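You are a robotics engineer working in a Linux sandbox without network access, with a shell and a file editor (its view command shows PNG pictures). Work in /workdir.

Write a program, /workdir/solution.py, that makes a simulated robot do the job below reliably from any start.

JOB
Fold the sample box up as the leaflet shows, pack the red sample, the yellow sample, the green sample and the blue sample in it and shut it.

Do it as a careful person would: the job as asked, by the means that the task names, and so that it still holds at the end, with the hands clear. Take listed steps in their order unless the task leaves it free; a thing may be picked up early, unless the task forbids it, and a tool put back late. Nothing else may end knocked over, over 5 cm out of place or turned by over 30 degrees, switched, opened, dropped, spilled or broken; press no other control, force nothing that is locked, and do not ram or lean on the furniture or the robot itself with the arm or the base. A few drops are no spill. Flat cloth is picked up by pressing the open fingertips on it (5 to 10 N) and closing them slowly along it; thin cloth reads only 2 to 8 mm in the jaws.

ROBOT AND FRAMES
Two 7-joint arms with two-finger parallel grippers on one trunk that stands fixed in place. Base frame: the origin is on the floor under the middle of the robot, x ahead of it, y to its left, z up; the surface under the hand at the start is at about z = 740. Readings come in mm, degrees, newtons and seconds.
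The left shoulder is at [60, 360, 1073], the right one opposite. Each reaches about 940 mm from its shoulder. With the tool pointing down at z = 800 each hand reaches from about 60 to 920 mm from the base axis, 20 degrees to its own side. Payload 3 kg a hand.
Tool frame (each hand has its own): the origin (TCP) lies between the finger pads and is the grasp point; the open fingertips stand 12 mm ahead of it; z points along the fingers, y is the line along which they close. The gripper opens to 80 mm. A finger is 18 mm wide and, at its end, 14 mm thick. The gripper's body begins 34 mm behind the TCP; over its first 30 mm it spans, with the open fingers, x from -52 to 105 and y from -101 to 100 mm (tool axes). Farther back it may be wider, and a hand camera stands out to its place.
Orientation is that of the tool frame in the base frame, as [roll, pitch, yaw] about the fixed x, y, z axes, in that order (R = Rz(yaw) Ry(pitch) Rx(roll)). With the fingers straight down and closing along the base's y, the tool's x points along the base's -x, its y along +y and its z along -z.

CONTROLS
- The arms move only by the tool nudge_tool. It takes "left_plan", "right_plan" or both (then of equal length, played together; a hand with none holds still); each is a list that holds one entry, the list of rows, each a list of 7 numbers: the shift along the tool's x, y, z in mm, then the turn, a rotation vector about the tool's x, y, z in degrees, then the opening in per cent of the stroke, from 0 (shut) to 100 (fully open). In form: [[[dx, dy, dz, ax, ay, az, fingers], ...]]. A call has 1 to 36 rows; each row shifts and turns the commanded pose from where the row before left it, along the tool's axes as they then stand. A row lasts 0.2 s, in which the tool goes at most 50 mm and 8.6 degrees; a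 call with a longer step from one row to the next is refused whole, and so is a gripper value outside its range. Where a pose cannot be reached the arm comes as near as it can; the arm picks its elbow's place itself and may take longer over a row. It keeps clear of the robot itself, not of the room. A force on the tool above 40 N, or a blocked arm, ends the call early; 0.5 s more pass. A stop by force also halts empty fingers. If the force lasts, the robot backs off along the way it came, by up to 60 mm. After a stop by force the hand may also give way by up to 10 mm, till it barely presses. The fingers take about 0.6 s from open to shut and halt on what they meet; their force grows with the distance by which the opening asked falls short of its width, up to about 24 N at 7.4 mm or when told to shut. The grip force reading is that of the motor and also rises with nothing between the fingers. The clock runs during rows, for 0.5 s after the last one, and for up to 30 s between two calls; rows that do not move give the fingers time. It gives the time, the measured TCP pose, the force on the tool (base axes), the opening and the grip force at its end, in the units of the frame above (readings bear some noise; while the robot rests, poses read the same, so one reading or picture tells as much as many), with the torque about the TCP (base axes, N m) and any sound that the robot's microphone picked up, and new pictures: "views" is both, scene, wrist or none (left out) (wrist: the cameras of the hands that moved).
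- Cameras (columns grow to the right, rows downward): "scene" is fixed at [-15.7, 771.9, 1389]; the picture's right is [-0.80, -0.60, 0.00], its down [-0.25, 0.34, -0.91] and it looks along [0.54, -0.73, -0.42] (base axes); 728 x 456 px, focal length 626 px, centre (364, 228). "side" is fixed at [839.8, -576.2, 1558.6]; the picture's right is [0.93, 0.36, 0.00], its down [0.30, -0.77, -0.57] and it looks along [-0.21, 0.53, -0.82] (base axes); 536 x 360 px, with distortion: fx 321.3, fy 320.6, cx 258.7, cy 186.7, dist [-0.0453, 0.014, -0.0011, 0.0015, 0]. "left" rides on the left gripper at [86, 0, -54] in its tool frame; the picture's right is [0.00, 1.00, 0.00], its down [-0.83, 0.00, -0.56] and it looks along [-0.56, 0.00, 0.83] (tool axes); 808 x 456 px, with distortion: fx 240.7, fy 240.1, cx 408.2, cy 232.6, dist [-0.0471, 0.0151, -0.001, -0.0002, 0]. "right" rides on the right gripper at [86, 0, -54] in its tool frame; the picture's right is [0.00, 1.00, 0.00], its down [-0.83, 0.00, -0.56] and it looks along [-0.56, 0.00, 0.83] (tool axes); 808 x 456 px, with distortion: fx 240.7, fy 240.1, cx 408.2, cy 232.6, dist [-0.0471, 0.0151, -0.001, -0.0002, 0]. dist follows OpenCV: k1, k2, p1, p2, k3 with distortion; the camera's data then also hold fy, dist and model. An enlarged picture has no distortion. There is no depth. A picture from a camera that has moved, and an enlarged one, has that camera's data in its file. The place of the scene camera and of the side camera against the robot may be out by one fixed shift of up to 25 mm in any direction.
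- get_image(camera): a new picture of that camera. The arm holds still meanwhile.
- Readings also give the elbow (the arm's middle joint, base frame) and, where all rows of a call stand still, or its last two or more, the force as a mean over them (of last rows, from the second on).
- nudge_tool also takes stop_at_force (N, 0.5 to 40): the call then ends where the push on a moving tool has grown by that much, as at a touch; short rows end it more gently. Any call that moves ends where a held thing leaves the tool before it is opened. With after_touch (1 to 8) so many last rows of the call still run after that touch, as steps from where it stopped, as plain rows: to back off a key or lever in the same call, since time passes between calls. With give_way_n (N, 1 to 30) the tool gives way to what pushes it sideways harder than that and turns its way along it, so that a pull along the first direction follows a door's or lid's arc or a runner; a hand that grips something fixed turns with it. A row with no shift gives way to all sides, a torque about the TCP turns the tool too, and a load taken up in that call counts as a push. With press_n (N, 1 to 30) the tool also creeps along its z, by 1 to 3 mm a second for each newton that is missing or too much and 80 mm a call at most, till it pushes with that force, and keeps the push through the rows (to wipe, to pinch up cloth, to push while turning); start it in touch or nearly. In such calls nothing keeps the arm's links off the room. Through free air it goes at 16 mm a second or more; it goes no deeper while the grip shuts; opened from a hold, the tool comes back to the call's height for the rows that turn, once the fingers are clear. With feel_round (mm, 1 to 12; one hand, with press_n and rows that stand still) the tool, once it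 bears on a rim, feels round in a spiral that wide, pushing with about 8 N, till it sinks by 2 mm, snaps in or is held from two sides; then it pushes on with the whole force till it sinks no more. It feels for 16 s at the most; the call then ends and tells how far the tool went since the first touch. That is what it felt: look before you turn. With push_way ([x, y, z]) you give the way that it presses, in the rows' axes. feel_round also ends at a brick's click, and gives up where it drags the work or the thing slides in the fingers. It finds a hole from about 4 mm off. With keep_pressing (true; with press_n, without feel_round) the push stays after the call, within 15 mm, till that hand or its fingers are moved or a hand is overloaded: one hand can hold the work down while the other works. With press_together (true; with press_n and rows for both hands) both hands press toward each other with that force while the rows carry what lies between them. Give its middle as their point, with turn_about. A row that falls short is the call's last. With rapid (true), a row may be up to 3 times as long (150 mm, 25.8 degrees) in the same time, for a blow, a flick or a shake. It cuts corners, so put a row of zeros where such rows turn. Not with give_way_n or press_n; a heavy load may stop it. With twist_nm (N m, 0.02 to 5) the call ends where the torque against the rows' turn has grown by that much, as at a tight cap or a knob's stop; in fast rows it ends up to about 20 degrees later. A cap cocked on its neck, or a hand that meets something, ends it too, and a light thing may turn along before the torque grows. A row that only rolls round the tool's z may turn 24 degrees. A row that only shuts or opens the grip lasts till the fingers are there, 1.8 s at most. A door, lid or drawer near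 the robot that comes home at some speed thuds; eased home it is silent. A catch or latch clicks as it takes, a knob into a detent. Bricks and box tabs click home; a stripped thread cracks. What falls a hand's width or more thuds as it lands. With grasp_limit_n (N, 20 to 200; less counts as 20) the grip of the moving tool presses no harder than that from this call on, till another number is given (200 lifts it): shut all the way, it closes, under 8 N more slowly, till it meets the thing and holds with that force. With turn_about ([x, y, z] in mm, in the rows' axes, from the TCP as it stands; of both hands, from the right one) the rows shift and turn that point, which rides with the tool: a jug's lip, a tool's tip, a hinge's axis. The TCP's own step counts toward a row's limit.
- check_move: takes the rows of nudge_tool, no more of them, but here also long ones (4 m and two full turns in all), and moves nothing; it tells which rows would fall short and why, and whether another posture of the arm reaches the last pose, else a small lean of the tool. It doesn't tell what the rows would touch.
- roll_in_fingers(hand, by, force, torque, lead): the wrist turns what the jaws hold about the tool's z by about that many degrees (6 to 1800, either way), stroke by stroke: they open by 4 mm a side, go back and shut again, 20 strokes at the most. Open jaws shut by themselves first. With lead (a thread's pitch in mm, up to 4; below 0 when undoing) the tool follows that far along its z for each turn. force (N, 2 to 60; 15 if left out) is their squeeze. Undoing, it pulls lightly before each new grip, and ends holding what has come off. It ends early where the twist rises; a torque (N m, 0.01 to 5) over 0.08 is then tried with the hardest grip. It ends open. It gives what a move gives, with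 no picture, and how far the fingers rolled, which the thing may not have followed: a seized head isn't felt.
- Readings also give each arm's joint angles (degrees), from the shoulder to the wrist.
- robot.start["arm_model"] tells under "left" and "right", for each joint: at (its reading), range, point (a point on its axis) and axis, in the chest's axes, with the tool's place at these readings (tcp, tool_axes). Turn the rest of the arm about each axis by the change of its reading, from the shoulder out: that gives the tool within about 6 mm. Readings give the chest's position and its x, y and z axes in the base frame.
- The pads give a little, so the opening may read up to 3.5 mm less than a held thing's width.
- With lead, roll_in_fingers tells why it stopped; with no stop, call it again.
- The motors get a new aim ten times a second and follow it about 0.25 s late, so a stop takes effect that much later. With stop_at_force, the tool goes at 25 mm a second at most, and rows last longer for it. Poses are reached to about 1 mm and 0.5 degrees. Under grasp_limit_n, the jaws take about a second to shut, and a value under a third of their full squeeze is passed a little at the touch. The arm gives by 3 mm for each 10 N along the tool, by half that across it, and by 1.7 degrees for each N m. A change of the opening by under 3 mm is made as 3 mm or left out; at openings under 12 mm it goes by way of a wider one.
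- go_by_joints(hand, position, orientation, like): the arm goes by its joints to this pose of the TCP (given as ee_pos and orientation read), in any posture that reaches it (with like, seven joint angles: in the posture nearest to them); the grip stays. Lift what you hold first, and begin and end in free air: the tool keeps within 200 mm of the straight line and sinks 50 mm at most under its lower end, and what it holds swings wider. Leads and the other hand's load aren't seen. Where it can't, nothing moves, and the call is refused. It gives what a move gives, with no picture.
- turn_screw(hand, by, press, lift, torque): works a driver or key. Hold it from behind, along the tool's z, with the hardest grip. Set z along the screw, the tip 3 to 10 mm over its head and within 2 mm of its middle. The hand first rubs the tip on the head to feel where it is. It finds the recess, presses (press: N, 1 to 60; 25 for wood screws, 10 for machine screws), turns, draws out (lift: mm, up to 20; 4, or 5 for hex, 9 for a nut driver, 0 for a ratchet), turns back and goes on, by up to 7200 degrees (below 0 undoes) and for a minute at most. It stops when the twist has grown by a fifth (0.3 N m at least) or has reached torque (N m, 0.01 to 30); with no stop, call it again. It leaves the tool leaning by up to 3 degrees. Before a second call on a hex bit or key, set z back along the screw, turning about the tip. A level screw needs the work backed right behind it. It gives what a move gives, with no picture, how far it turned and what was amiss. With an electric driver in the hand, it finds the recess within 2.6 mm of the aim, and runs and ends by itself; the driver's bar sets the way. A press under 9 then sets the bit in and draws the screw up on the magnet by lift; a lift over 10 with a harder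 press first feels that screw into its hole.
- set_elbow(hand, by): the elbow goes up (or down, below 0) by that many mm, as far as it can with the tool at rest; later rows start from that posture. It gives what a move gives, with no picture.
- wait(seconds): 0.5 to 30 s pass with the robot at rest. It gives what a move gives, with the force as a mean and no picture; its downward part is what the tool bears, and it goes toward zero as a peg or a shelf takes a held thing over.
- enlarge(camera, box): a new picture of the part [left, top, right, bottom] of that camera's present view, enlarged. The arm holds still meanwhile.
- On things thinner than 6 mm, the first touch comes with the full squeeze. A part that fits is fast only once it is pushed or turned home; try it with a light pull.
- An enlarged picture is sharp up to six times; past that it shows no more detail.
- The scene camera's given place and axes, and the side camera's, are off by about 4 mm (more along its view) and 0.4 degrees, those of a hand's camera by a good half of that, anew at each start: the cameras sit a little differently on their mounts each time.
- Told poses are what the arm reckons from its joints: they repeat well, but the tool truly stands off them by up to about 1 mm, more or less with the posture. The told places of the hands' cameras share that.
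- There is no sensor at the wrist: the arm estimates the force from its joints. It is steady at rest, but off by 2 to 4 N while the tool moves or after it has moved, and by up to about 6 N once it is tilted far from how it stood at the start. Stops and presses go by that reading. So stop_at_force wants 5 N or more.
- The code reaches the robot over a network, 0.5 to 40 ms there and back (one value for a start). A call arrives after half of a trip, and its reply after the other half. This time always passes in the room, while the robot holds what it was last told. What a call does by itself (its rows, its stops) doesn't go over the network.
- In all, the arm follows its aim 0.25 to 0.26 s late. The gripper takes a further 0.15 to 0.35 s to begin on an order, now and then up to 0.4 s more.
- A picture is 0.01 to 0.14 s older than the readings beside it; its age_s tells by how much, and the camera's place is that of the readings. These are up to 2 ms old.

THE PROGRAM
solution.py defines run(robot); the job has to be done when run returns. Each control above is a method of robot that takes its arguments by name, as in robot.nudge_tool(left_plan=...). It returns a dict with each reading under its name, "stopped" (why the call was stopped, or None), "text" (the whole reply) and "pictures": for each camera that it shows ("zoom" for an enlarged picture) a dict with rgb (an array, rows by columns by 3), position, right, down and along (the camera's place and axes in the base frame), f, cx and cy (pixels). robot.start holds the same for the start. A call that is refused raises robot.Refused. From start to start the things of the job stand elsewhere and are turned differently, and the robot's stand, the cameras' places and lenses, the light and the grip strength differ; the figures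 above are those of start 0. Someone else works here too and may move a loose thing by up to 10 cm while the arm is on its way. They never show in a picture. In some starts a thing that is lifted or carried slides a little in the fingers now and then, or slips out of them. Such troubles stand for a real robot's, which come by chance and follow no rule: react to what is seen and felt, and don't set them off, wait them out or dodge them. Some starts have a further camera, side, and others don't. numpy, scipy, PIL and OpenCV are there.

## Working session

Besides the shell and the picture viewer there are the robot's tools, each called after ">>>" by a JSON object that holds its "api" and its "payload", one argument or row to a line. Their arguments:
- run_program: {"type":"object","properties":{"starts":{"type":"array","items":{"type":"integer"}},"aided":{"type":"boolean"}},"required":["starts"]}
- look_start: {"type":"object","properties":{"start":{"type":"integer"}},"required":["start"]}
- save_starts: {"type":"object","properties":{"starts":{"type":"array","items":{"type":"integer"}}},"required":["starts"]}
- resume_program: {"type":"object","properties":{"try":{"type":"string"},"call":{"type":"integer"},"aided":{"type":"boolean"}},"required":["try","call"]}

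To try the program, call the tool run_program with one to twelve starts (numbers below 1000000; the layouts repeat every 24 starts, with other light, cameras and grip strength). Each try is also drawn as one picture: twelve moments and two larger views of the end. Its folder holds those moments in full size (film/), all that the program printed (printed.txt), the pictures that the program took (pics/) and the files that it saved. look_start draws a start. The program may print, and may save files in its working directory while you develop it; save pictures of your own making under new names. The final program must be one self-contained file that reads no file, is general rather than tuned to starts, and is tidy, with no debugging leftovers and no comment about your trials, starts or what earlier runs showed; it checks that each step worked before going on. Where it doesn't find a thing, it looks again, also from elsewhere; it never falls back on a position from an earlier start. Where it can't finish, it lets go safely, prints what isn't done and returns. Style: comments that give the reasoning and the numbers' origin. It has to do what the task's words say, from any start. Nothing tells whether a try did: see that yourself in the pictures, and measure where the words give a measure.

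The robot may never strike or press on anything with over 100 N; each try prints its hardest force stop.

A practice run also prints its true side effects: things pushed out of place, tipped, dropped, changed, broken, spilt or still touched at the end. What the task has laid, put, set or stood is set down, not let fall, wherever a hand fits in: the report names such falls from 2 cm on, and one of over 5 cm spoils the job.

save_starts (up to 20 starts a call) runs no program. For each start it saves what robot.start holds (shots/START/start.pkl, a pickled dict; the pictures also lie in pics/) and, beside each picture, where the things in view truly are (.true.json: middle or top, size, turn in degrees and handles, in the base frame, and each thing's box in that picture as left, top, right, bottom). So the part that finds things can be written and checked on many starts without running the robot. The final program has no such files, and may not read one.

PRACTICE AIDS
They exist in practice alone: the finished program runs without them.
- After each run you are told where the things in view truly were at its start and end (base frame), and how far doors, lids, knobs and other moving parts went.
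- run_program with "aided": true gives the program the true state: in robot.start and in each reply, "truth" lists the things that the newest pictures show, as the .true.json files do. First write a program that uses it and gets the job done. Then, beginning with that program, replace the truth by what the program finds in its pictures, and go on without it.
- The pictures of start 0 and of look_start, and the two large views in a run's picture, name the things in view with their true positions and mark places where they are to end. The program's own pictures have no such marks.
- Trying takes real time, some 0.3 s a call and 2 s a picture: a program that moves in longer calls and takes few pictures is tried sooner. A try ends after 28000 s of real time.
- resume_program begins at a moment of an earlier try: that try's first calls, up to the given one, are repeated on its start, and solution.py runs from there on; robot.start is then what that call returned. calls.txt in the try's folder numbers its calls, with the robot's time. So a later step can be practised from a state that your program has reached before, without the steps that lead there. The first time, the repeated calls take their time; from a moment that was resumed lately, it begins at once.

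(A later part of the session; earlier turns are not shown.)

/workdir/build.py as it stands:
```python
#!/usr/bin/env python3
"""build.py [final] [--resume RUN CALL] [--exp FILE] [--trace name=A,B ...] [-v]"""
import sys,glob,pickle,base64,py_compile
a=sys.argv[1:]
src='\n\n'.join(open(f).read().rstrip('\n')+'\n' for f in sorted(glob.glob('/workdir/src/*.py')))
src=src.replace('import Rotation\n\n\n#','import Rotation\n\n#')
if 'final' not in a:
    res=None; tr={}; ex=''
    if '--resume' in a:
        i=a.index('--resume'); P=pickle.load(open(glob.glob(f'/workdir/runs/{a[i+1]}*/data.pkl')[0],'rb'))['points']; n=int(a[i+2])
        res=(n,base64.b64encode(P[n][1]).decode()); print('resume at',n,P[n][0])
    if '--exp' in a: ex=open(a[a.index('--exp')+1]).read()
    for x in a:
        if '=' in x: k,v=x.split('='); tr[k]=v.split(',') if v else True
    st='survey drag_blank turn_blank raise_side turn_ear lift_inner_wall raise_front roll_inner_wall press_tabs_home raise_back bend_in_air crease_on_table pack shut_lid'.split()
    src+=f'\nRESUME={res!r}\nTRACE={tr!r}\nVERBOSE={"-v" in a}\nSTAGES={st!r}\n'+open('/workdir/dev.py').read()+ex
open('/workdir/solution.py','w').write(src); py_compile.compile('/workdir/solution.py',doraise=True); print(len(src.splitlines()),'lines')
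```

>>> {"api": "resume_program", "payload": {
  "try": "089_start98",
  "call": 362,
  "aided": true
}}

```text
start 98: the program ran to its end; ended at 820 s after 46 calls; force stops 1, the hardest at 104 N; side effects: none; picture: runs/090_start98/film.png
truly, at the start (base frame, mm): sample box middle [629.0, -302.0, 741.0], turned -164.0 degrees; red sample middle [556.0, 10.0, 755.0], turned -87.0 degrees; sample box inside top [630.0, -304.0, 743.0], turned -164.0 degrees; yellow sample middle [594.0, -89.0, 755.0], turned 4.0 degrees; green sample middle [769.0, -119.0, 755.0], turned 101.0 degrees; blue sample middle [848.0, -84.0, 755.0], turned 35.0 degrees; sample box right side middle [520.0, -334.0, 741.0], turned to 0.0 degrees (shut 90.0, open 0.0); piston needle middle [397.0, 110.0, 772.0], turned 90.0 degrees; sample box right front ear middle [493.0, -241.0, 741.0], turned to -0.0 degrees (shut 90.0, open 0.0); piston needle middle [397.0, 160.0, 772.0], turned 90.0 degrees; sample box right back ear middle [546.0, -424.0, 741.0], turned to 0.0 degrees (shut 90.0, open 0.0); sample box inner wall middle [589.0, -162.0, 741.0], turned to 0.0 degrees (shut 90.0, open 0.0); piston needle middle [397.0, 210.0, 772.0], turned 90.0 degrees; valve spring middle [349.0, 110.0, 760.0], turned 90.0 degrees; needle stand middle [373.0, 160.0, 757.0], turned -90.0 degrees; sample box wall top middle [596.0, -187.0, 741.0], turned to -0.0 degrees (shut 90.0, open 0.0)
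truly, at the end (base frame, mm): sample box middle [608.0, -234.0, 742.0], turned -180.0 degrees; red sample middle [556.0, 10.0, 755.0], turned -87.0 degrees; sample box inside top [608.0, -235.0, 743.0], turned -180.0 degrees; yellow sample middle [712.0, -36.0, 755.0], turned 150.0 degrees; green sample middle [769.0, -119.0, 755.0], turned 101.0 degrees; blue sample middle [848.0, -84.0, 755.0], turned 35.0 degrees; sample box right back ear middle [542.0, -301.0, 764.0], turned to 92.0 degrees (shut 90.0, open 0.0); sample box right side middle [517.0, -234.0, 764.0], turned to 90.2 degrees (shut 90.0, open 0.0); sample box wall top middle [608.0, -165.0, 787.0], turned to 86.6 degrees (shut 90.0, open 0.0); sample box left back ear middle [674.0, -301.0, 764.0], turned to 91.7 degrees (shut 90.0, open 0.0); sample box back wall middle [608.0, -328.0, 742.0], turned to -0.0 degrees (shut 90.0, open 0.0); sample box inner wall middle [608.0, -169.0, 765.0], turned to 92.5 degrees (shut 90.0, open 0.0); sample box left side middle [699.0, -234.0, 764.0], turned to 90.2 degrees (shut 90.0, open 0.0); sample box front wall middle [608.0, -162.0, 764.0], turned to 89.3 degrees (shut 90.0, open 0.0); sample box right front ear middle [545.0, -165.0, 764.0], turned to 89.6 degrees (shut 90.0, open 0.0); sample box left front ear middle [671.0, -165.0, 764.0], turned to 89.6 degrees (shut 90.0, open 0.0)
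truly, parts that move: sample box right side turns from 90 (shut) to 0 (open) degrees: 0 at the start, -0.4 to 156.1 on the way, 90.2 at the end; sample box right front ear turns from 90 (shut) to 0 (open) degrees: -0 at the start, -63.8 to 154 on the way, 89.6 at the end; sample box right back ear turns from 90 (shut) to 0 (open) degrees: 0 at the start, -63.8 to 168.8 on the way, 92 at the end; sample box inner wall turns from 90 (shut) to 0 (open) degrees: 0 at the start, 0 to 109.6 on the way, 92.5 at the end; sample box wall top turns from 90 (shut) to 0 (open) degrees: -0 at the start, -0.1 to 98.8 on the way, 86.6 at the end; sample box front wall turns from 90 (shut) to 0 (open) degrees: -0 at the start, -0 to 90.6 on the way, 89.3 at the end; sample box back wall turns from 90 (shut) to 0 (open) degrees: -0 at the start, -0.1 to 0.8 on the way, -0 at the end; sample box lid turns from 90 (shut) to 0 (open) degrees: -0 at the start, -0 to 0.3 on the way, 0 at the end
```

```bash
cd /workdir; grep -v '^\s*$' runs/090_start98/printed.txt | cut -c1-160
```

```text
>> #362 press_tabs_home t=738 real=0
  #363 r(-23,-53,188) F(-2,1,-0) w80 FW90 WT70 IW108 |607,-231,1 y0 t0
  #364 r(-85,-270,260) F(-1,1,0) w80  |607,-231,1 y0 t0
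  #365 l(-1,67,110) F(-2,2,0) w0 FW90 WT70 IW108 |607,-231,1 y0 t0
  #367 l(-1,67,78) F(-1,0,-1) w0 FW90 WT70 IW108 |607,-231,1 y0 t0
  #368 l(-1,68,63) F(-0,1,-0) w0 FW90 WT70 IW108 |607,-231,1 y0 t0
  #369 l(0,67,61) F(-7,6,22) w0 FW90 WT70 IW108 |607,-232,0 y0 t0
  #370 l(-0,68,110) F(-2,2,0) w0 FW90 WT70 IW108 |607,-231,1 y0 t0
  #371 l(-1,57,110) F(-0,-1,-2) w52 FW90 WT70 IW108 |607,-231,1 y0 t0
  #373 l(-1,56,56) F(-3,2,0) w52 FW90 WT70 IW108 |607,-231,1 y0 t0
  #374 l(-0,56,29) F(1,1,-1) w52 FW90 WT70 IW108 |607,-231,1 y0 t0
  #375 l(1,55,27) F(0,-0,-1) w42 FW90 WT70 IW108 |607,-231,1 y0 t0
  #376 l(0,55,24) F(-0,0,-1) w42 FW90 WT70 IW108 |607,-231,1 y0 t0
  #377 l(0,56,22) F(-0,1,-0) w37 FW90 WT70 IW108 |607,-231,1 y0 t0
  #378 l(1,59,17) F(-1,0,1) w30 FW90 WT70 IW108 |607,-232,1 y0 t0
  #379 l(-0,62,16) F(0,0,-0) w24 FW90 WT70 IW108 |607,-232,1 y0 t0
  #380 l(1,65,16) F(-2,0,-1) w17 FW90 WT70 IW108 |607,-232,1 y0 t0
  #381 l(0,68,16) F(-1,1,-0) w11 FW90 WT70 IW108 |607,-230,1 y0 t0
  #382 l(0,70,16) F(-2,0,-0) w9 FW90 WT70 IW110 |607,-228,1 y0 t0
  #383 l(0,70,16) F(-2,0,1) w9 FW90 WT70 IW110 |607,-228,1 y0 t0
  #384 l(1,70,16) F(-2,2,7) w9 FW90 WT70 IW110 |608,-228,1 y0 t0
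  #385 l(1,70,16) F(-1,1,-0) w9 FW90 WT71 IW109 |608,-228,1 y0 t0
  #386 l(2,69,15) F(-4,5,20) w9 FW90 WT77 IW103 |609,-229,1 y0 t0
  #387 l(0,71,15) F(-1,1,2) w49 FW90 WT78 IW101 |608,-234,0 y0 t0
  #388 l(-0,71,109) F(0,-1,-1) w49 FW90 WT78 IW101 |608,-234,1 y0 t0
#394 look2 ok 440/448 0s d(-1.3,-0.7,0.0) NS86/90 NFE81/90 FFE81/90 WT87/78 IW92/101
>> #394 press_tabs_home t=791 real=88
  #395 r(-21,-47,190) F(-2,2,-1) w80 FW90 WT78 IW101 |608,-234,1 y0 t0
  #396 r(-86,-270,261) F(-1,0,-0) w80  |608,-234,1 y0 t0
  #397 l(-1,67,108) F(-2,2,-2) w0 FW90 WT78 IW101 |608,-234,1 y0 t0
  #399 l(-0,69,76) F(-1,-0,-0) w0 FW90 WT78 IW101 |608,-234,1 y0 t0
  #400 l(0,67,63) F(-1,1,-1) w0 FW90 WT78 IW101 |608,-234,1 y0 t0
  #401 TXT ['heard: click, click']
  #401 l(1,66,60) F(-7,5,19) w0 FW91 WT86 IW92 |608,-234,0 y0 t0
  #402 l(1,68,110) F(-1,-0,-2) w0 FW89 WT87 IW92 |608,-234,1 y0 t0
#408 look2 ok 450/456 0s d(-1.3,-0.3,0.0) NS86/90 NFE80/90 FFE81/90
END 408 NS90 FS90 NFE90 FFE90 NBE92 FBE92 FW89 WT87 IW92 |608,-234,1 y0 t0 real=123
```

```bash
cd /workdir; cp -r src /tmp/src_ctx14_a; ./build.py
```

```text
2457 lines
```

>>> {"api": "run_program", "payload": {
  "starts": [121,123,127,129,131,134,135,137,138,141,142,143],
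  "aided": true
}}

```text
start 121: the program ran to its end; ended at 1475 s after 688 calls; force stops 0; side effects: none; picture: runs/091_start121/film.png
truly, at the start (base frame, mm): sample box middle [636.0, -224.0, 741.0], turned -170.0 degrees; red sample middle [534.0, 48.0, 755.0], turned -109.0 degrees; sample box inside top [636.0, -226.0, 743.0], turned -170.0 degrees; yellow sample middle [719.0, 42.0, 755.0], turned -178.0 degrees; green sample middle [640.0, 13.0, 755.0], turned 117.0 degrees; blue sample middle [730.0, 107.0, 755.0], turned -12.0 degrees; leaflet middle [737.0, 410.0, 873.0], turned -90.0 degrees; sample box right back ear middle [539.0, -336.0, 741.0], turned to 0.0 degrees (shut 90.0, open 0.0); sample box right side middle [523.0, -244.0, 741.0], turned to 0.0 degrees (shut 90.0, open 0.0); sample box back wall middle [652.0, -317.0, 741.0], turned to -0.0 degrees (shut 90.0, open 0.0); piston needle middle [397.0, 260.0, 772.0], turned 90.0 degrees; sample box right lid wing middle [565.0, -426.0, 741.0], turned to 0.0 degrees (shut 90.0, open 0.0); piston needle middle [397.0, 210.0, 772.0], turned 90.0 degrees; piston needle middle [397.0, 310.0, 772.0], turned 90.0 degrees; sample box lid middle [667.0, -405.0, 741.0], turned to -0.0 degrees (shut 90.0, open 0.0); sample box right front ear middle [507.0, -149.0, 741.0], turned to -0.0 degrees (shut 90.0, open 0.0)
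truly, at the end (base frame, mm): sample box middle [601.0, -182.0, 741.0], turned -180.0 degrees; red sample middle [640.0, -208.0, 758.0], turned 180.0 degrees; sample box inside top [601.0, -184.0, 743.0], turned -180.0 degrees; yellow sample middle [642.0, -160.0, 758.0], turned -180.0 degrees; green sample middle [566.0, -208.0, 758.0], turned 0.0 degrees; blue sample middle [562.0, -161.0, 758.0], turned 0.0 degrees; sample box lid middle [601.0, -189.0, 784.0], turned to 95.0 degrees (shut 90.0, open 0.0); sample box back wall middle [601.0, -255.0, 764.0], turned to 87.4 degrees (shut 90.0, open 0.0); sample box right back ear middle [535.0, -251.0, 764.0], turned to 89.5 degrees (shut 90.0, open 0.0); sample box right lid wing middle [515.0, -188.0, 767.0], turned to 95.1 degrees (shut 90.0, open 0.0); sample box wall top middle [601.0, -114.0, 787.0], turned to 80.8 degrees (shut 90.0, open 0.0); sample box right side middle [509.0, -183.0, 764.0], turned to 90.1 degrees (shut 90.0, open 0.0); sample box left back ear middle [667.0, -251.0, 764.0], turned to 89.4 degrees (shut 90.0, open 0.0); sample box left lid wing middle [686.0, -187.0, 767.0], turned to 96.4 degrees (shut 90.0, open 0.0); sample box inner wall middle [601.0, -118.0, 765.0], turned to 98.2 degrees (shut 90.0, open 0.0); sample box lid flap middle [601.0, -122.0, 763.0], turned to 84.6 degrees (shut 90.0, open 0.0)
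truly, parts that move: sample box right back ear turns from 90 (shut) to 0 (open) degrees: 0 at the start, -50.4 to 167.6 on the way, 89.5 at the end; sample box right side turns from 90 (shut) to 0 (open) degrees: 0 at the start, -0.3 to 152.3 on the way, 90.1 at the end; sample box back wall turns from 90 (shut) to 0 (open) degrees: -0 at the start, -0.1 to 90.6 on the way, 87.4 at the end; sample box right lid wing turns from 90 (shut) to 0 (open) degrees: 0 at the start, 0 to 160.1 on the way, 95.1 at the end; sample box lid turns from 90 (shut) to 0 (open) degrees: -0 at the start, -4.9 to 95 on the way, 95 at the end; sample box right front ear turns from 90 (shut) to 0 (open) degrees: -0 at the start, -50.4 to 156.1 on the way, 89.6 at the end; sample box front wall turns from 90 (shut) to 0 (open) degrees: -0 at the start, -0 to 90.6 on the way, 89.4 at the end; sample box inner wall turns from 90 (shut) to 0 (open) degrees: 0 at the start, -0.5 to 109.3 on the way, 98.2 at the end

start 123: the program ran to its end; ended at 1561 s after 736 calls; force stops 0; side effects: none; picture: runs/091_start123/film.png
truly, at the start (base frame, mm): sample box middle [643.0, -191.0, 741.0], turned 156.0 degrees; red sample middle [565.0, 0.0, 755.0], turned -180.0 degrees; sample box inside top [642.0, -193.0, 743.0], turned 156.0 degrees; yellow sample middle [761.0, 12.0, 755.0], turned 35.0 degrees; green sample middle [755.0, 112.0, 755.0], turned 13.0 degrees; blue sample middle [595.0, 73.0, 755.0], turned 128.0 degrees; leaflet middle [737.0, 410.0, 873.0], turned -90.0 degrees; sample box right back ear middle [501.0, -230.0, 741.0], turned to 0.0 degrees (shut 90.0, open 0.0); sample box back wall middle [604.0, -277.0, 741.0], turned to -0.0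 degrees (shut 90.0, open 0.0); sample box right lid wing middle [472.0, -318.0, 741.0], turned to 0.0 degrees (shut 90.0, open 0.0); sample box lid middle [567.0, -358.0, 741.0], turned to -0.0 degrees (shut 90.0, open 0.0); piston needle middle [397.0, 260.0, 772.0], turned 90.0 degrees; piston needle middle [397.0, 310.0, 772.0], turned 90.0 degrees; sample box right side middle [539.0, -144.0, 741.0], turned to 0.0 degrees (shut 90.0, open 0.0); sample box lid flap middle [533.0, -435.0, 741.0], turned to 0.0 degrees (shut 90.0, open 0.0); sample box left lid wing middle [661.0, -404.0, 741.0], turned to 0.0 degrees (shut 90.0, open 0.0)
truly, at the end (base frame, mm): sample box middle [604.0, -187.0, 741.0], turned -180.0 degrees; red sample middle [644.0, -232.0, 758.0], turned -172.0 degrees; sample box inside top [604.0, -189.0, 743.0], turned -180.0 degrees; yellow sample middle [638.0, -166.0, 758.0], turned 0.0 degrees; green sample middle [567.0, -211.0, 758.0], turned 0.0 degrees; blue sample middle [563.0, -165.0, 758.0], turned -180.0 degrees; sample box lid middle [604.0, -194.0, 785.0], turned to 93.7 degrees (shut 90.0, open 0.0); sample box back wall middle [604.0, -260.0, 764.0], turned to 87.3 degrees (shut 90.0, open 0.0); sample box right back ear middle [538.0, -256.0, 764.0], turned to 89.7 degrees (shut 90.0, open 0.0); sample box right lid wing middle [519.0, -192.0, 768.0], turned to 95.3 degrees (shut 90.0, open 0.0); sample box wall top middle [604.0, -119.0, 787.0], turned to 80.6 degrees (shut 90.0, open 0.0); sample box right side middle [513.0, -188.0, 764.0], turned to 90.3 degrees (shut 90.0, open 0.0); sample box left back ear middle [670.0, -255.0, 764.0], turned to 89.9 degrees (shut 90.0, open 0.0); sample box lid flap middle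 [604.0, -127.0, 766.0], turned to 85.9 degrees (shut 90.0, open 0.0); sample box left lid wing middle [690.0, -192.0, 768.0], turned to 94.4 degrees (shut 90.0, open 0.0); sample box inner wall middle [604.0, -123.0, 765.0], turned to 98.3 degrees (shut 90.0, open 0.0)
truly, parts that move: sample box right back ear turns from 90 (shut) to 0 (open) degrees: 0 at the start, -65.6 to 165.7 on the way, 89.7 at the end; sample box back wall turns from 90 (shut) to 0 (open) degrees: -0 at the start, -0.2 to 90.6 on the way, 87.3 at the end; sample box right lid wing turns from 90 (shut) to 0 (open) degrees: 0 at the start, 0 to 160.5 on the way, 95.3 at the end; sample box lid turns from 90 (shut) to 0 (open) degrees: -0 at the start, -2.9 to 93.7 on the way, 93.7 at the end; sample box right side turns from 90 (shut) to 0 (open) degrees: 0 at the start, -0.5 to 156.7 on the way, 90.3 at the end; sample box lid flap turns from 90 (shut) to 0 (open) degrees: 0 at the start, 0 to 130.1 on the way, 85.9 at the end; sample box left lid wing turns from 90 (shut) to 0 (open) degrees: 0 at the start, 0 to 159 on the way, 94.4 at the end; sample box left back ear turns from 90 (shut) to 0 (open) degrees: 0 at the start, -47 to 169.4 on the way, 89.9 at the end

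start 127: the program ran to its end; ended at 1534 s after 731 calls; force stops 1, the hardest at 40 N; side effects: none; picture: runs/091_start127/film.png
truly, at the start (base frame, mm): sample box middle [676.0, -297.0, 741.0], turned 155.0 degrees; red sample middle [578.0, -58.0, 755.0], turned 93.0 degrees; sample box inside top [675.0, -298.0, 743.0], turned 155.0 degrees; yellow sample middle [649.0, 12.0, 755.0], turned -105.0 degrees; green sample middle [805.0, 23.0, 755.0], turned -130.0 degrees; blue sample middle [795.0, -80.0, 755.0], turned 176.0 degrees; piston needle middle [397.0, 110.0, 772.0], turned 90.0 degrees; sample box right back ear middle [533.0, -334.0, 741.0], turned to 0.0 degrees (shut 90.0, open 0.0); sample box right side middle [573.0, -249.0, 741.0], turned to 0.0 degrees (shut 90.0, open 0.0); piston needle middle [397.0, 160.0, 772.0], turned 90.0 degrees; piston needle middle [397.0, 210.0, 772.0], turned 90.0 degrees; valve spring middle [349.0, 110.0, 760.0], turned 90.0 degrees; sample box right lid wing middle [504.0, -422.0, 741.0], turned to 0.0 degrees (shut 90.0, open 0.0); sample box right front ear middle [613.0, -161.0, 741.0], turned to -0.0 degrees (shut 90.0, open 0.0); valve spring middle [349.0, 160.0, 760.0], turned 90.0 degrees; needle stand middle [373.0, 160.0, 757.0], turned -90.0 degrees
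truly, at the end (base frame, mm): sample box middle [599.0, -226.0, 741.0], turned -180.0 degrees; red sample middle [637.0, -250.0, 758.0], turned 1.0 degrees; sample box inside top [599.0, -228.0, 743.0], turned -180.0 degrees; yellow sample middle [640.0, -204.0, 758.0], turned -179.0 degrees; green sample middle [564.0, -251.0, 758.0], turned -179.0 degrees; blue sample middle [563.0, -205.0, 758.0], turned -180.0 degrees; sample box lid middle [599.0, -233.0, 785.0], turned to 94.2 degrees (shut 90.0, open 0.0); sample box back wall middle [599.0, -299.0, 764.0], turned to 87.4 degrees (shut 90.0, open 0.0); sample box right back ear middle [534.0, -295.0, 764.0], turned to 89.6 degrees (shut 90.0, open 0.0); sample box right lid wing middle [514.0, -232.0, 768.0], turned to 95.6 degrees (shut 90.0, open 0.0); sample box wall top middle [599.0, -158.0, 787.0], turned to 81.2 degrees (shut 90.0, open 0.0); sample box left back ear middle [666.0, -294.0, 764.0], turned to 89.7 degrees (shut 90.0, open 0.0); sample box right side middle [508.0, -227.0, 764.0], turned to 90.7 degrees (shut 90.0, open 0.0); sample box left lid wing middle [684.0, -231.0, 768.0], turned to 96.9 degrees (shut 90.0, open 0.0); sample box lid flap middle [599.0, -166.0, 765.0], turned to 85.4 degrees (shut 90.0, open 0.0); sample box inner wall middle [599.0, -162.0, 765.0], turned to 97.8 degrees (shut 90.0, open 0.0)
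truly, parts that move: sample box right back ear turns from 90 (shut) to 0 (open) degrees: 0 at the start, -69 to 164.3 on the way, 89.6 at the end; sample box right side turns from 90 (shut) to 0 (open) degrees: 0 at the start, -0.5 to 157.7 on the way, 90.7 at the end; sample box right lid wing turns from 90 (shut) to 0 (open) degrees: 0 at the start, 0 to 161 on the way, 95.6 at the end; sample box right front ear turns from 90 (shut) to 0 (open) degrees: -0 at the start, -69.1 to 150.6 on the way, 89.6 at the end; sample box back wall turns from 90 (shut) to 0 (open) degrees: -0 at the start, -0.7 to 90.6 on the way, 87.4 at the end; sample box lid turns from 90 (shut) to 0 (open) degrees: -0 at the start, -3 to 94.2 on the way, 94.2 at the end; sample box left back ear turns from 90 (shut) to 0 (open) degrees: 0 at the start, -27.9 to 168.8 on the way, 89.7 at the end; sample box left side turns from 90 (shut) to 0 (open) degrees: 0 at the start, 0 to 146.6 on the way, 89.6 at the end

start 129: the program ran to its end; ended at 1540 s after 701 calls; force stops 0; side effects: none; picture: runs/091_start129/film.png
truly, at the start (base frame, mm): sample box middle [703.0, -107.0, 741.0], turned 174.0 degrees; red sample middle [743.0, 130.0, 755.0], turned -42.0 degrees; sample box inside top [703.0, -109.0, 743.0], turned 174.0 degrees; yellow sample middle [667.0, 237.0, 755.0], turned -164.0 degrees; green sample middle [567.0, 121.0, 755.0], turned 150.0 degrees; blue sample middle [820.0, 129.0, 755.0], turned 91.0 degrees; piston needle middle [397.0, 310.0, 772.0], turned 90.0 degrees; piston needle middle [397.0, 360.0, 772.0], turned 90.0 degrees; piston needle middle [397.0, 410.0, 772.0], turned 90.0 degrees; valve spring middle [349.0,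 310.0, 760.0], turned 90.0 degrees; needle stand middle [373.0, 360.0, 757.0], turned -90.0 degrees; valve spring middle [349.0, 360.0, 760.0], turned 90.0 degrees; valve spring middle [349.0, 410.0, 760.0], turned 90.0 degrees; blue bonnet middle [413.0, 490.0, 770.0], turned 90.0 degrees; sample box right lid wing middle [581.0, -282.0, 741.0], turned to 0.0 degrees (shut 90.0, open 0.0); sample box right back ear middle [580.0, -189.0, 741.0], turned to 0.0 degrees (shut 90.0, open 0.0)
truly, at the end (base frame, mm): sample box middle [600.0, -147.0, 741.0], turned 180.0 degrees; red sample middle [639.0, -171.0, 758.0], turned 0.0 degrees; sample box inside top [600.0, -149.0, 743.0], turned 180.0 degrees; yellow sample middle [643.0, -124.0, 758.0], turned 180.0 degrees; green sample middle [561.0, -172.0, 758.0], turned 180.0 degrees; blue sample middle [565.0, -124.0, 758.0], turned 0.0 degrees; sample box lid middle [600.0, -154.0, 783.0], turned to 95.4 degrees (shut 90.0, open 0.0); sample box back wall middle [600.0, -220.0, 764.0], turned to 87.4 degrees (shut 90.0, open 0.0); sample box right back ear middle [534.0, -215.0, 764.0], turned to 89.4 degrees (shut 90.0, open 0.0); sample box wall top middle [601.0, -79.0, 787.0], turned to 80.6 degrees (shut 90.0, open 0.0); sample box right lid wing middle [515.0, -152.0, 766.0], turned to 95.9 degrees (shut 90.0, open 0.0); sample box right side middle [509.0, -147.0, 764.0], turned to 90.5 degrees (shut 90.0, open 0.0); sample box left back ear middle [666.0, -216.0, 764.0], turned to 89.4 degrees (shut 90.0, open 0.0); sample box left lid wing middle [686.0, -153.0, 766.0], turned to 95.1 degrees (shut 90.0, open 0.0); sample box inner wall middle [601.0, -83.0, 765.0], turned to 98.4 degrees (shut 90.0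, open 0.0); sample box lid flap middle [601.0, -87.0, 762.0], turned to 84.2 degrees (shut 90.0, open 0.0)
truly, parts that move: sample box right lid wing turns from 90 (shut) to 0 (open) degrees: 0 at the start, 0 to 162.2 on the way, 95.9 at the end; sample box right back ear turns from 90 (shut) to 0 (open) degrees: 0 at the start, -66.1 to 165.1 on the way, 89.4 at the end; sample box lid turns from 90 (shut) to 0 (open) degrees: -0 at the start, -1 to 95.4 on the way, 95.4 at the end; sample box lid flap turns from 90 (shut) to 0 (open) degrees: 0 at the start, 0 to 127.4 on the way, 84.2 at the end; sample box right front ear turns from 90 (shut) to 0 (open) degrees: -0 at the start, -66.1 to 151.8 on the way, 89.6 at the end; sample box back wall turns from 90 (shut) to 0 (open) degrees: -0 at the start, -0.2 to 90.6 on the way, 87.4 at the end; sample box inner wall turns from 90 (shut) to 0 (open) degrees: 0 at the start, 0 to 109 on the way, 98.4 at the end; sample box wall top turns from 90 (shut) to 0 (open) degrees: -0 at the start, -0 to 98.7 on the way, 80.6 at the end

start 131: the program ran to its end; ended at 1596 s after 773 calls; force stops 0; side effects: none; picture: runs/091_start131/film.png
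truly, at the start (base frame, mm): sample box middle [699.0, -32.0, 741.0], turned 165.0 degrees; red sample middle [600.0, 188.0, 755.0], turned -114.0 degrees; sample box inside top [698.0, -33.0, 743.0], turned 165.0 degrees; yellow sample middle [681.0, 185.0, 755.0], turned -86.0 degrees; green sample middle [916.0, 159.0, 755.0], turned 11.0 degrees; blue sample middle [762.0, 208.0, 755.0], turned -173.0 degrees; piston needle middle [447.0, 310.0, 772.0], turned 90.0 degrees; piston needle middle [447.0, 360.0, 772.0], turned 90.0 degrees; piston needle middle [447.0, 410.0, 772.0], turned 90.0 degrees; valve spring middle [399.0, 310.0, 760.0], turned 90.0 degrees; needle stand middle [423.0, 360.0, 757.0], turned -90.0 degrees; valve spring middle [399.0, 360.0, 760.0], turned 90.0 degrees; sample box right back ear middle [565.0, -94.0, 741.0], turned to 0.0 degrees (shut 90.0, open 0.0); blue bonnet middle [463.0, 490.0, 770.0], turned 90.0 degrees; valve spring middle [399.0, 410.0, 760.0], turned 90.0 degrees; sample box right lid wing middle [551.0, -186.0, 741.0], turned to 0.0 degrees (shut 90.0, open 0.0)
truly, at the end (base frame, mm): sample box middle [621.0, -151.0, 741.0], turned -180.0 degrees; red sample middle [660.0, -174.0, 758.0], turned 180.0 degrees; sample box inside top [621.0, -152.0, 743.0], turned -180.0 degrees; yellow sample middle [658.0, -129.0, 758.0], turned -179.0 degrees; green sample middle [585.0, -172.0, 758.0], turned 0.0 degrees; blue sample middle [585.0, -128.0, 758.0], turned -179.0 degrees; sample box lid middle [621.0, -158.0, 784.0], turned to 94.7 degrees (shut 90.0, open 0.0); sample box back wall middle [621.0, -223.0, 764.0], turned to 87.4 degrees (shut 90.0, open 0.0); sample box right back ear middle [555.0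, -219.0, 764.0], turned to 89.5 degrees (shut 90.0, open 0.0); sample box right lid wing middle [535.0, -156.0, 767.0], turned to 94.8 degrees (shut 90.0, open 0.0); sample box wall top middle [621.0, -82.0, 787.0], turned to 86.6 degrees (shut 90.0, open 0.0); sample box right side middle [530.0, -151.0, 764.0], turned to 90.3 degrees (shut 90.0, open 0.0); sample box left back ear middle [688.0, -219.0, 764.0], turned to 89.4 degrees (shut 90.0, open 0.0); sample box left lid wing middle [706.0, -155.0, 767.0], turned to 96.4 degrees (shut 90.0, open 0.0); sample box lid flap middle [621.0, -90.0, 763.0], turned to 84.9 degrees (shut 90.0, open 0.0); sample box inner wall middle [621.0, -86.0, 765.0], turned to 92.5 degrees (shut 90.0, open 0.0)
truly, parts that move: sample box right back ear turns from 90 (shut) to 0 (open) degrees: 0 at the start, -55.4 to 167.8 on the way, 89.5 at the end; sample box right lid wing turns from 90 (shut) to 0 (open) degrees: 0 at the start, 0 to 159.6 on the way, 94.8 at the end; sample box lid flap turns from 90 (shut) to 0 (open) degrees: 0 at the start, 0 to 127.6 on the way, 84.9 at the end; sample box right front ear turns from 90 (shut) to 0 (open) degrees: -0 at the start, -55.4 to 155.1 on the way, 89.6 at the end; sample box lid turns from 90 (shut) to 0 (open) degrees: -0 at the start, -2.3 to 94.7 on the way, 94.7 at the end; sample box right side turns from 90 (shut) to 0 (open) degrees: 0 at the start, -0.2 to 153.6 on the way, 90.3 at the end; sample box inner wall turns from 90 (shut) to 0 (open) degrees: 0 at the start, -0.7 to 110.4 on the way, 92.5 at the end; sample box wall top turns from 90 (shut) to 0 (open) degrees: -0 at the start, -0 to 98.8 on the way, 86.6 at the end

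start 134: the program ran to its end; ended at 1409 s after 647 calls; force stops 0; side effects: none; picture: runs/091_start134/film.png
truly, at the start (base frame, mm): sample box middle [630.0, -238.0, 741.0], turned 172.0 degrees; red sample middle [576.0, 124.0, 755.0], turned 50.0 degrees; sample box inside top [630.0, -240.0, 743.0], turned 172.0 degrees; yellow sample middle [766.0, -29.0, 755.0], turned -177.0 degrees; green sample middle [759.0, 37.0, 755.0], turned 41.0 degrees; blue sample middle [662.0, 53.0, 755.0], turned -59.0 degrees; sample box right back ear middle [504.0, -314.0, 741.0], turned to 0.0 degrees (shut 90.0, open 0.0); sample box right lid wing middle [501.0, -407.0, 741.0], turned to 0.0 degrees (shut 90.0, open 0.0); sample box back wall middle [617.0, -331.0, 741.0], turned to -0.0 degrees (shut 90.0, open 0.0); sample box lid middle [604.0, -419.0, 741.0], turned to -0.0 degrees (shut 90.0, open 0.0); leaflet middle [737.0, 410.0, 873.0], turned -90.0 degrees; sample box right side middle [517.0, -222.0, 741.0], turned to 0.0 degrees (shut 90.0, open 0.0); sample box lid flap middle [592.0, -503.0, 741.0], turned to 0.0 degrees (shut 90.0, open 0.0); blue bonnet middle [413.0, 390.0, 770.0], turned 90.0 degrees; needle stand middle [373.0, 260.0, 757.0], turned -90.0 degrees; sample box left back ear middle [730.0, -347.0, 741.0], turned to 0.0 degrees (shut 90.0, open 0.0)
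truly, at the end (base frame, mm): sample box middle [603.0, -186.0, 741.0], turned -180.0 degrees; red sample middle [643.0, -211.0, 758.0], turned 1.0 degrees; sample box inside top [603.0, -188.0, 743.0], turned -180.0 degrees; yellow sample middle [644.0, -163.0, 758.0], turned -179.0 degrees; green sample middle [570.0, -211.0, 758.0], turned 0.0 degrees; blue sample middle [565.0, -165.0, 758.0], turned 0.0 degrees; sample box lid middle [603.0, -193.0, 785.0], turned to 94.0 degrees (shut 90.0, open 0.0); sample box back wall middle [603.0, -259.0, 764.0], turned to 87.3 degrees (shut 90.0, open 0.0); sample box right back ear middle [537.0, -255.0, 764.0], turned to 89.7 degrees (shut 90.0, open 0.0); sample box right lid wing middle [517.0, -191.0, 768.0], turned to 94.1 degrees (shut 90.0, open 0.0); sample box wall top middle [602.0, -117.0, 787.0], turned to 80.9 degrees (shut 90.0, open 0.0); sample box right side middle [511.0, -187.0, 764.0], turned to 90.6 degrees (shut 90.0, open 0.0); sample box left back ear middle [669.0, -254.0, 764.0], turned to 89.4 degrees (shut 90.0, open 0.0); sample box left lid wing middle [688.0, -190.0, 768.0], turned to 97.2 degrees (shut 90.0, open 0.0); sample box lid flap middle [602.0, -126.0, 765.0], turned to 85.7 degrees (shut 90.0, open 0.0); sample box inner wall middle [602.0, -121.0, 765.0], turned to 98.0 degrees (shut 90.0, open 0.0)
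truly, parts that move: sample box right back ear turns from 90 (shut) to 0 (open) degrees: 0 at the start, -59.5 to 167.6 on the way, 89.7 at the end; sample box right lid wing turns from 90 (shut) to 0 (open) degrees: 0 at the start, 0 to 158.5 on the way, 94.1 at the end; sample box back wall turns from 90 (shut) to 0 (open) degrees: -0 at the start, -1.1 to 90.6 on the way, 87.3 at the end; sample box lid turns from 90 (shut) to 0 (open) degrees: -0 at the start, -4.8 to 94 on the way, 94 at the end; sample box right side turns from 90 (shut) to 0 (open) degrees: 0 at the start, 0 to 154.9 on the way, 90.6 at the end; sample box lid flap turns from 90 (shut) to 0 (open) degrees: 0 at the start, 0 to 129.7 on the way, 85.7 at the end; sample box left back ear turns from 90 (shut) to 0 (open) degrees: 0 at the start, -53.6 to 166.1 on the way, 89.4 at the end; sample box right front ear turns from 90 (shut) to 0 (open) degrees: -0 at the start, -59.6 to 156 on the way, 89.6 at the end

start 135: the program ran to its end; ended at 1503 s after 731 calls; force stops 0; side effects: none; picture: runs/091_start135/film.png
truly, at the start (base frame, mm): sample box middle [685.0, -258.0, 741.0], turned 170.0 degrees; red sample middle [594.0, -10.0, 755.0], turned 105.0 degrees; sample box inside top [685.0, -260.0, 743.0], turned 170.0 degrees; yellow sample middle [529.0, -41.0, 755.0], turned -74.0 degrees; green sample middle [714.0, 4.0, 755.0], turned 177.0 degrees; blue sample middle [812.0, 24.0, 755.0], turned -9.0 degrees; sample box right back ear middle [557.0, -331.0, 741.0], turned to 0.0 degrees (shut 90.0, open 0.0); piston needle middle [397.0, 160.0, 772.0], turned 90.0 degrees; piston needle middle [397.0, 210.0, 772.0], turned 90.0 degrees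; sample box right side middle [573.0, -238.0, 741.0], turned to 0.0 degrees (shut 90.0, open 0.0); sample box right lid wing middle [551.0, -424.0, 741.0], turned to 0.0 degrees (shut 90.0, open 0.0); piston needle middle [397.0, 260.0, 772.0], turned 90.0 degrees; valve spring middle [349.0, 160.0, 760.0], turned 90.0 degrees; leaflet middle [737.0, 360.0, 873.0], turned -90.0 degrees; needle stand middle [373.0, 210.0, 757.0], turned -90.0 degrees; valve spring middle [349.0, 210.0, 760.0], turned 90.0 degrees
truly, at the end (base frame, mm): sample box middle [599.0, -188.0, 741.0], turned -179.0 degrees; red sample middle [635.0, -211.0, 758.0], turned -179.0 degrees; sample box inside top [599.0, -190.0, 743.0], turned -179.0 degrees; yellow sample middle [639.0, -164.0, 758.0], turned -180.0 degrees; green sample middle [564.0, -230.0, 758.0], turned -176.0 degrees; blue sample middle [561.0, -168.0, 758.0], turned 0.0 degrees; sample box lid middle [599.0, -195.0, 783.0], turned to 95.1 degrees (shut 90.0, open 0.0); sample box back wall middle [600.0, -261.0, 764.0], turned to 87.5 degrees (shut 90.0, open 0.0); sample box right back ear middle [534.0, -257.0, 764.0], turned to 89.9 degrees (shut 90.0, open 0.0); sample box wall top middle [598.0, -120.0, 787.0], turned to 81.3 degrees (shut 90.0, open 0.0); sample box right lid wing middle [514.0, -194.0, 766.0], turned to 95.4 degrees (shut 90.0, open 0.0); sample box left back ear middle [665.0, -256.0, 764.0], turned to 90.3 degrees (shut 90.0, open 0.0); sample box right side middle [508.0, -189.0, 764.0], turned to 90.9 degrees (shut 90.0, open 0.0); sample box left lid wing middle [684.0, -193.0, 767.0], turned to 97.2 degrees (shut 90.0, open 0.0); sample box inner wall middle [598.0, -124.0, 765.0],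 turned to 97.7 degrees (shut 90.0, open 0.0); sample box lid flap middle [598.0, -128.0, 762.0], turned to 84.5 degrees (shut 90.0, open 0.0)
truly, parts that move: sample box right back ear turns from 90 (shut) to 0 (open) degrees: 0 at the start, -60.7 to 164.8 on the way, 89.9 at the end; sample box right side turns from 90 (shut) to 0 (open) degrees: 0 at the start, -1.1 to 155.2 on the way, 90.9 at the end; sample box right lid wing turns from 90 (shut) to 0 (open) degrees: 0 at the start, 0 to 160.6 on the way, 95.4 at the end; sample box back wall turns from 90 (shut) to 0 (open) degrees: -0 at the start, -0.7 to 90.6 on the way, 87.5 at the end; sample box right front ear turns from 90 (shut) to 0 (open) degrees: -0 at the start, -60.7 to 148.7 on the way, 89.6 at the end; sample box lid turns from 90 (shut) to 0 (open) degrees: 0 at the start, -1.5 to 95.1 on the way, 95.1 at the end; sample box front wall turns from 90 (shut) to 0 (open) degrees: -0 at the start, -0 to 91 on the way, 89.4 at the end; sample box left side turns from 90 (shut) to 0 (open) degrees: 0 at the start, 0 to 149.6 on the way, 90.5 at the end

start 137: the program ran to its end; ended at 1444 s after 700 calls; force stops 0; side effects: none; picture: runs/091_start137/film.png
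truly, at the start (base frame, mm): sample box middle [708.0, -108.0, 741.0], turned -179.0 degrees; red sample middle [612.0, 121.0, 755.0], turned 142.0 degrees; sample box inside top [708.0, -110.0, 743.0], turned -179.0 degrees; yellow sample middle [747.0, 193.0, 755.0], turned 75.0 degrees; green sample middle [734.0, 108.0, 755.0], turned -154.0 degrees; blue sample middle [834.0, 86.0, 755.0], turned 89.0 degrees; piston needle middle [447.0, 310.0, 772.0], turned 90.0 degrees; sample box right back ear middle [595.0, -203.0, 741.0], turned to 0.0 degrees (shut 90.0, open 0.0); piston needle middle [447.0, 360.0, 772.0], turned 90.0 degrees; sample box right side middle [594.0, -110.0, 741.0], turned to 0.0 degrees (shut 90.0, open 0.0); valve spring middle [399.0, 310.0, 760.0], turned 90.0 degrees; sample box right lid wing middle [607.0, -296.0, 741.0], turned to 0.0 degrees (shut 90.0, open 0.0); piston needle middle [447.0, 410.0, 772.0], turned 90.0 degrees; sample box back wall middle [709.0, -202.0, 741.0], turned to -0.0 degrees (shut 90.0, open 0.0); needle stand middle [423.0, 360.0, 757.0], turned -90.0 degrees; sample box right front ear middle [593.0, -13.0, 741.0], turned to -0.0 degrees (shut 90.0, open 0.0)
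truly, at the end (base frame, mm): sample box middle [621.0, -153.0, 741.0], turned 180.0 degrees; red sample middle [661.0, -178.0, 758.0], turned 180.0 degrees; sample box inside top [621.0, -155.0, 743.0], turned 180.0 degrees; yellow sample middle [660.0, -130.0, 758.0], turned 0.0 degrees; green sample middle [587.0, -179.0, 758.0], turned -179.0 degrees; blue sample middle [586.0, -132.0, 758.0], turned 0.0 degrees; sample box lid middle [621.0, -160.0, 784.0], turned to 94.7 degrees (shut 90.0, open 0.0); sample box back wall middle [621.0, -226.0, 764.0], turned to 87.4 degrees (shut 90.0, open 0.0); sample box right back ear middle [555.0, -221.0, 764.0], turned to 89.4 degrees (shut 90.0, open 0.0); sample box right lid wing middle [535.0, -158.0, 767.0], turned to 93.2 degrees (shut 90.0, open 0.0); sample box wall top middle [621.0, -84.0, 787.0], turned to 80.5 degrees (shut 90.0, open 0.0); sample box right side middle [530.0, -153.0, 764.0], turned to 89.9 degrees (shut 90.0, open 0.0); sample box left back ear middle [687.0, -222.0, 764.0], turned to 89.4 degrees (shut 90.0, open 0.0); sample box left lid wing middle [707.0, -158.0, 767.0], turned to 95.0 degrees (shut 90.0, open 0.0); sample box lid flap middle [621.0, -93.0, 764.0], turned to 85.0 degrees (shut 90.0, open 0.0); sample box inner wall middle [621.0, -88.0, 765.0], turned to 98.5 degrees (shut 90.0, open 0.0)
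truly, parts that move: sample box right back ear turns from 90 (shut) to 0 (open) degrees: 0 at the start, -48.2 to 166.5 on the way, 89.4 at the end; sample box right side turns from 90 (shut) to 0 (open) degrees: 0 at the start, -0.2 to 151.6 on the way, 89.9 at the end; sample box right lid wing turns from 90 (shut) to 0 (open) degrees: 0 at the start, 0 to 157.1 on the way, 93.2 at the end; sample box back wall turns from 90 (shut) to 0 (open) degrees: -0 at the start, -0.4 to 90.6 on the way, 87.4 at the end; sample box right front ear turns from 90 (shut) to 0 (open) degrees: -0 at the start, -48.2 to 153.7 on the way, 89.6 at the end; sample box lid turns from 90 (shut) to 0 (open) degrees: -0 at the start, -3.6 to 94.7 on the way, 94.7 at the end; sample box lid flap turns from 90 (shut) to 0 (open) degrees: 0 at the start, 0 to 125.8 on the way, 85 at the end; sample box inner wall turns from 90 (shut) to 0 (open) degrees: 0 at the start, 0 to 108.9 on the way, 98.5 at the end

start 138: the program ran to its end; ended at 1499 s after 692 calls; force stops 0; side effects: none; picture: runs/091_start138/film.png
truly, at the start (base frame, mm): sample box middle [658.0, -235.0, 741.0], turned -168.0 degrees; red sample middle [591.0, 36.0, 755.0], turned -138.0 degrees; sample box inside top [659.0, -237.0, 743.0], turned -168.0 degrees; yellow sample middle [831.0, 70.0, 755.0], turned 68.0 degrees; green sample middle [641.0, 122.0, 755.0], turned -103.0 degrees; blue sample middle [699.0, -8.0, 755.0], turned -171.0 degrees; piston needle middle [397.0, 210.0, 772.0], turned 90.0 degrees; piston needle middle [397.0, 260.0, 772.0], turned 90.0 degrees; sample box right back ear middle [567.0, -351.0, 741.0], turned to 0.0 degrees (shut 90.0, open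 0.0); sample box right side middle [547.0, -259.0, 741.0], turned to 0.0 degrees (shut 90.0, open 0.0); valve spring middle [349.0, 210.0, 760.0], turned 90.0 degrees; sample box right lid wing middle [596.0, -439.0, 741.0], turned to 0.0 degrees (shut 90.0, open 0.0); piston needle middle [397.0, 310.0, 772.0], turned 90.0 degrees; sample box back wall middle [678.0, -327.0, 741.0], turned to -0.0 degrees (shut 90.0, open 0.0); needle stand middle [373.0, 260.0, 757.0], turned -90.0 degrees; valve spring middle [349.0, 260.0, 760.0], turned 90.0 degrees
truly, at the end (base frame, mm): sample box middle [602.0, -219.0, 741.0], turned -180.0 degrees; red sample middle [641.0, -259.0, 758.0], turned -170.0 degrees; sample box inside top [602.0, -220.0, 743.0], turned -180.0 degrees; yellow sample middle [637.0, -196.0, 758.0], turned 180.0 degrees; green sample middle [563.0, -241.0, 758.0], turned -180.0 degrees; blue sample middle [564.0, -195.0, 758.0], turned -180.0 degrees; sample box lid middle [602.0, -226.0, 785.0], turned to 93.6 degrees (shut 90.0, open 0.0); sample box back wall middle [602.0, -291.0, 764.0], turned to 87.4 degrees (shut 90.0, open 0.0); sample box right back ear middle [536.0, -287.0, 764.0], turned to 90.7 degrees (shut 90.0, open 0.0); sample box right lid wing middle [516.0, -223.0, 768.0], turned to 95.0 degrees (shut 90.0, open 0.0); sample box wall top middle [602.0, -150.0, 787.0], turned to 81.7 degrees (shut 90.0, open 0.0); sample box right side middle [511.0, -219.0, 764.0], turned to 90.5 degrees (shut 90.0, open 0.0); sample box left back ear middle [668.0, -286.0, 764.0], turned to 90.5 degrees (shut 90.0, open 0.0); sample box left lid wing middle [687.0, -223.0, 769.0], turned to 96.6 degrees (shut 90.0, open 0.0); sample box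 lid flap middle [602.0, -158.0, 766.0], turned to 86.1 degrees (shut 90.0, open 0.0); sample box inner wall middle [602.0, -154.0, 765.0], turned to 97.3 degrees (shut 90.0, open 0.0)
truly, parts that move: sample box right back ear turns from 90 (shut) to 0 (open) degrees: 0 at the start, -61.9 to 167.6 on the way, 90.7 at the end; sample box right side turns from 90 (shut) to 0 (open) degrees: 0 at the start, -0.1 to 155.6 on the way, 90.5 at the end; sample box right lid wing turns from 90 (shut) to 0 (open) degrees: 0 at the start, 0 to 159.9 on the way, 95 at the end; sample box back wall turns from 90 (shut) to 0 (open) degrees: -0 at the start, -1.1 to 90.6 on the way, 87.4 at the end; sample box right front ear turns from 90 (shut) to 0 (open) degrees: -0 at the start, -61.9 to 151.5 on the way, 89.6 at the end; sample box front wall turns from 90 (shut) to 0 (open) degrees: -0 at the start, -0 to 90.7 on the way, 89.4 at the end; sample box lid turns from 90 (shut) to 0 (open) degrees: -0 at the start, -6.4 to 93.6 on the way, 93.6 at the end; sample box inner wall turns from 90 (shut) to 0 (open) degrees: 0 at the start, 0 to 109.5 on the way, 97.3 at the end

start 141: the program ran to its end; ended at 1472 s after 684 calls; force stops 1, the hardest at 40 N; side effects: none; picture: runs/091_start141/film.png
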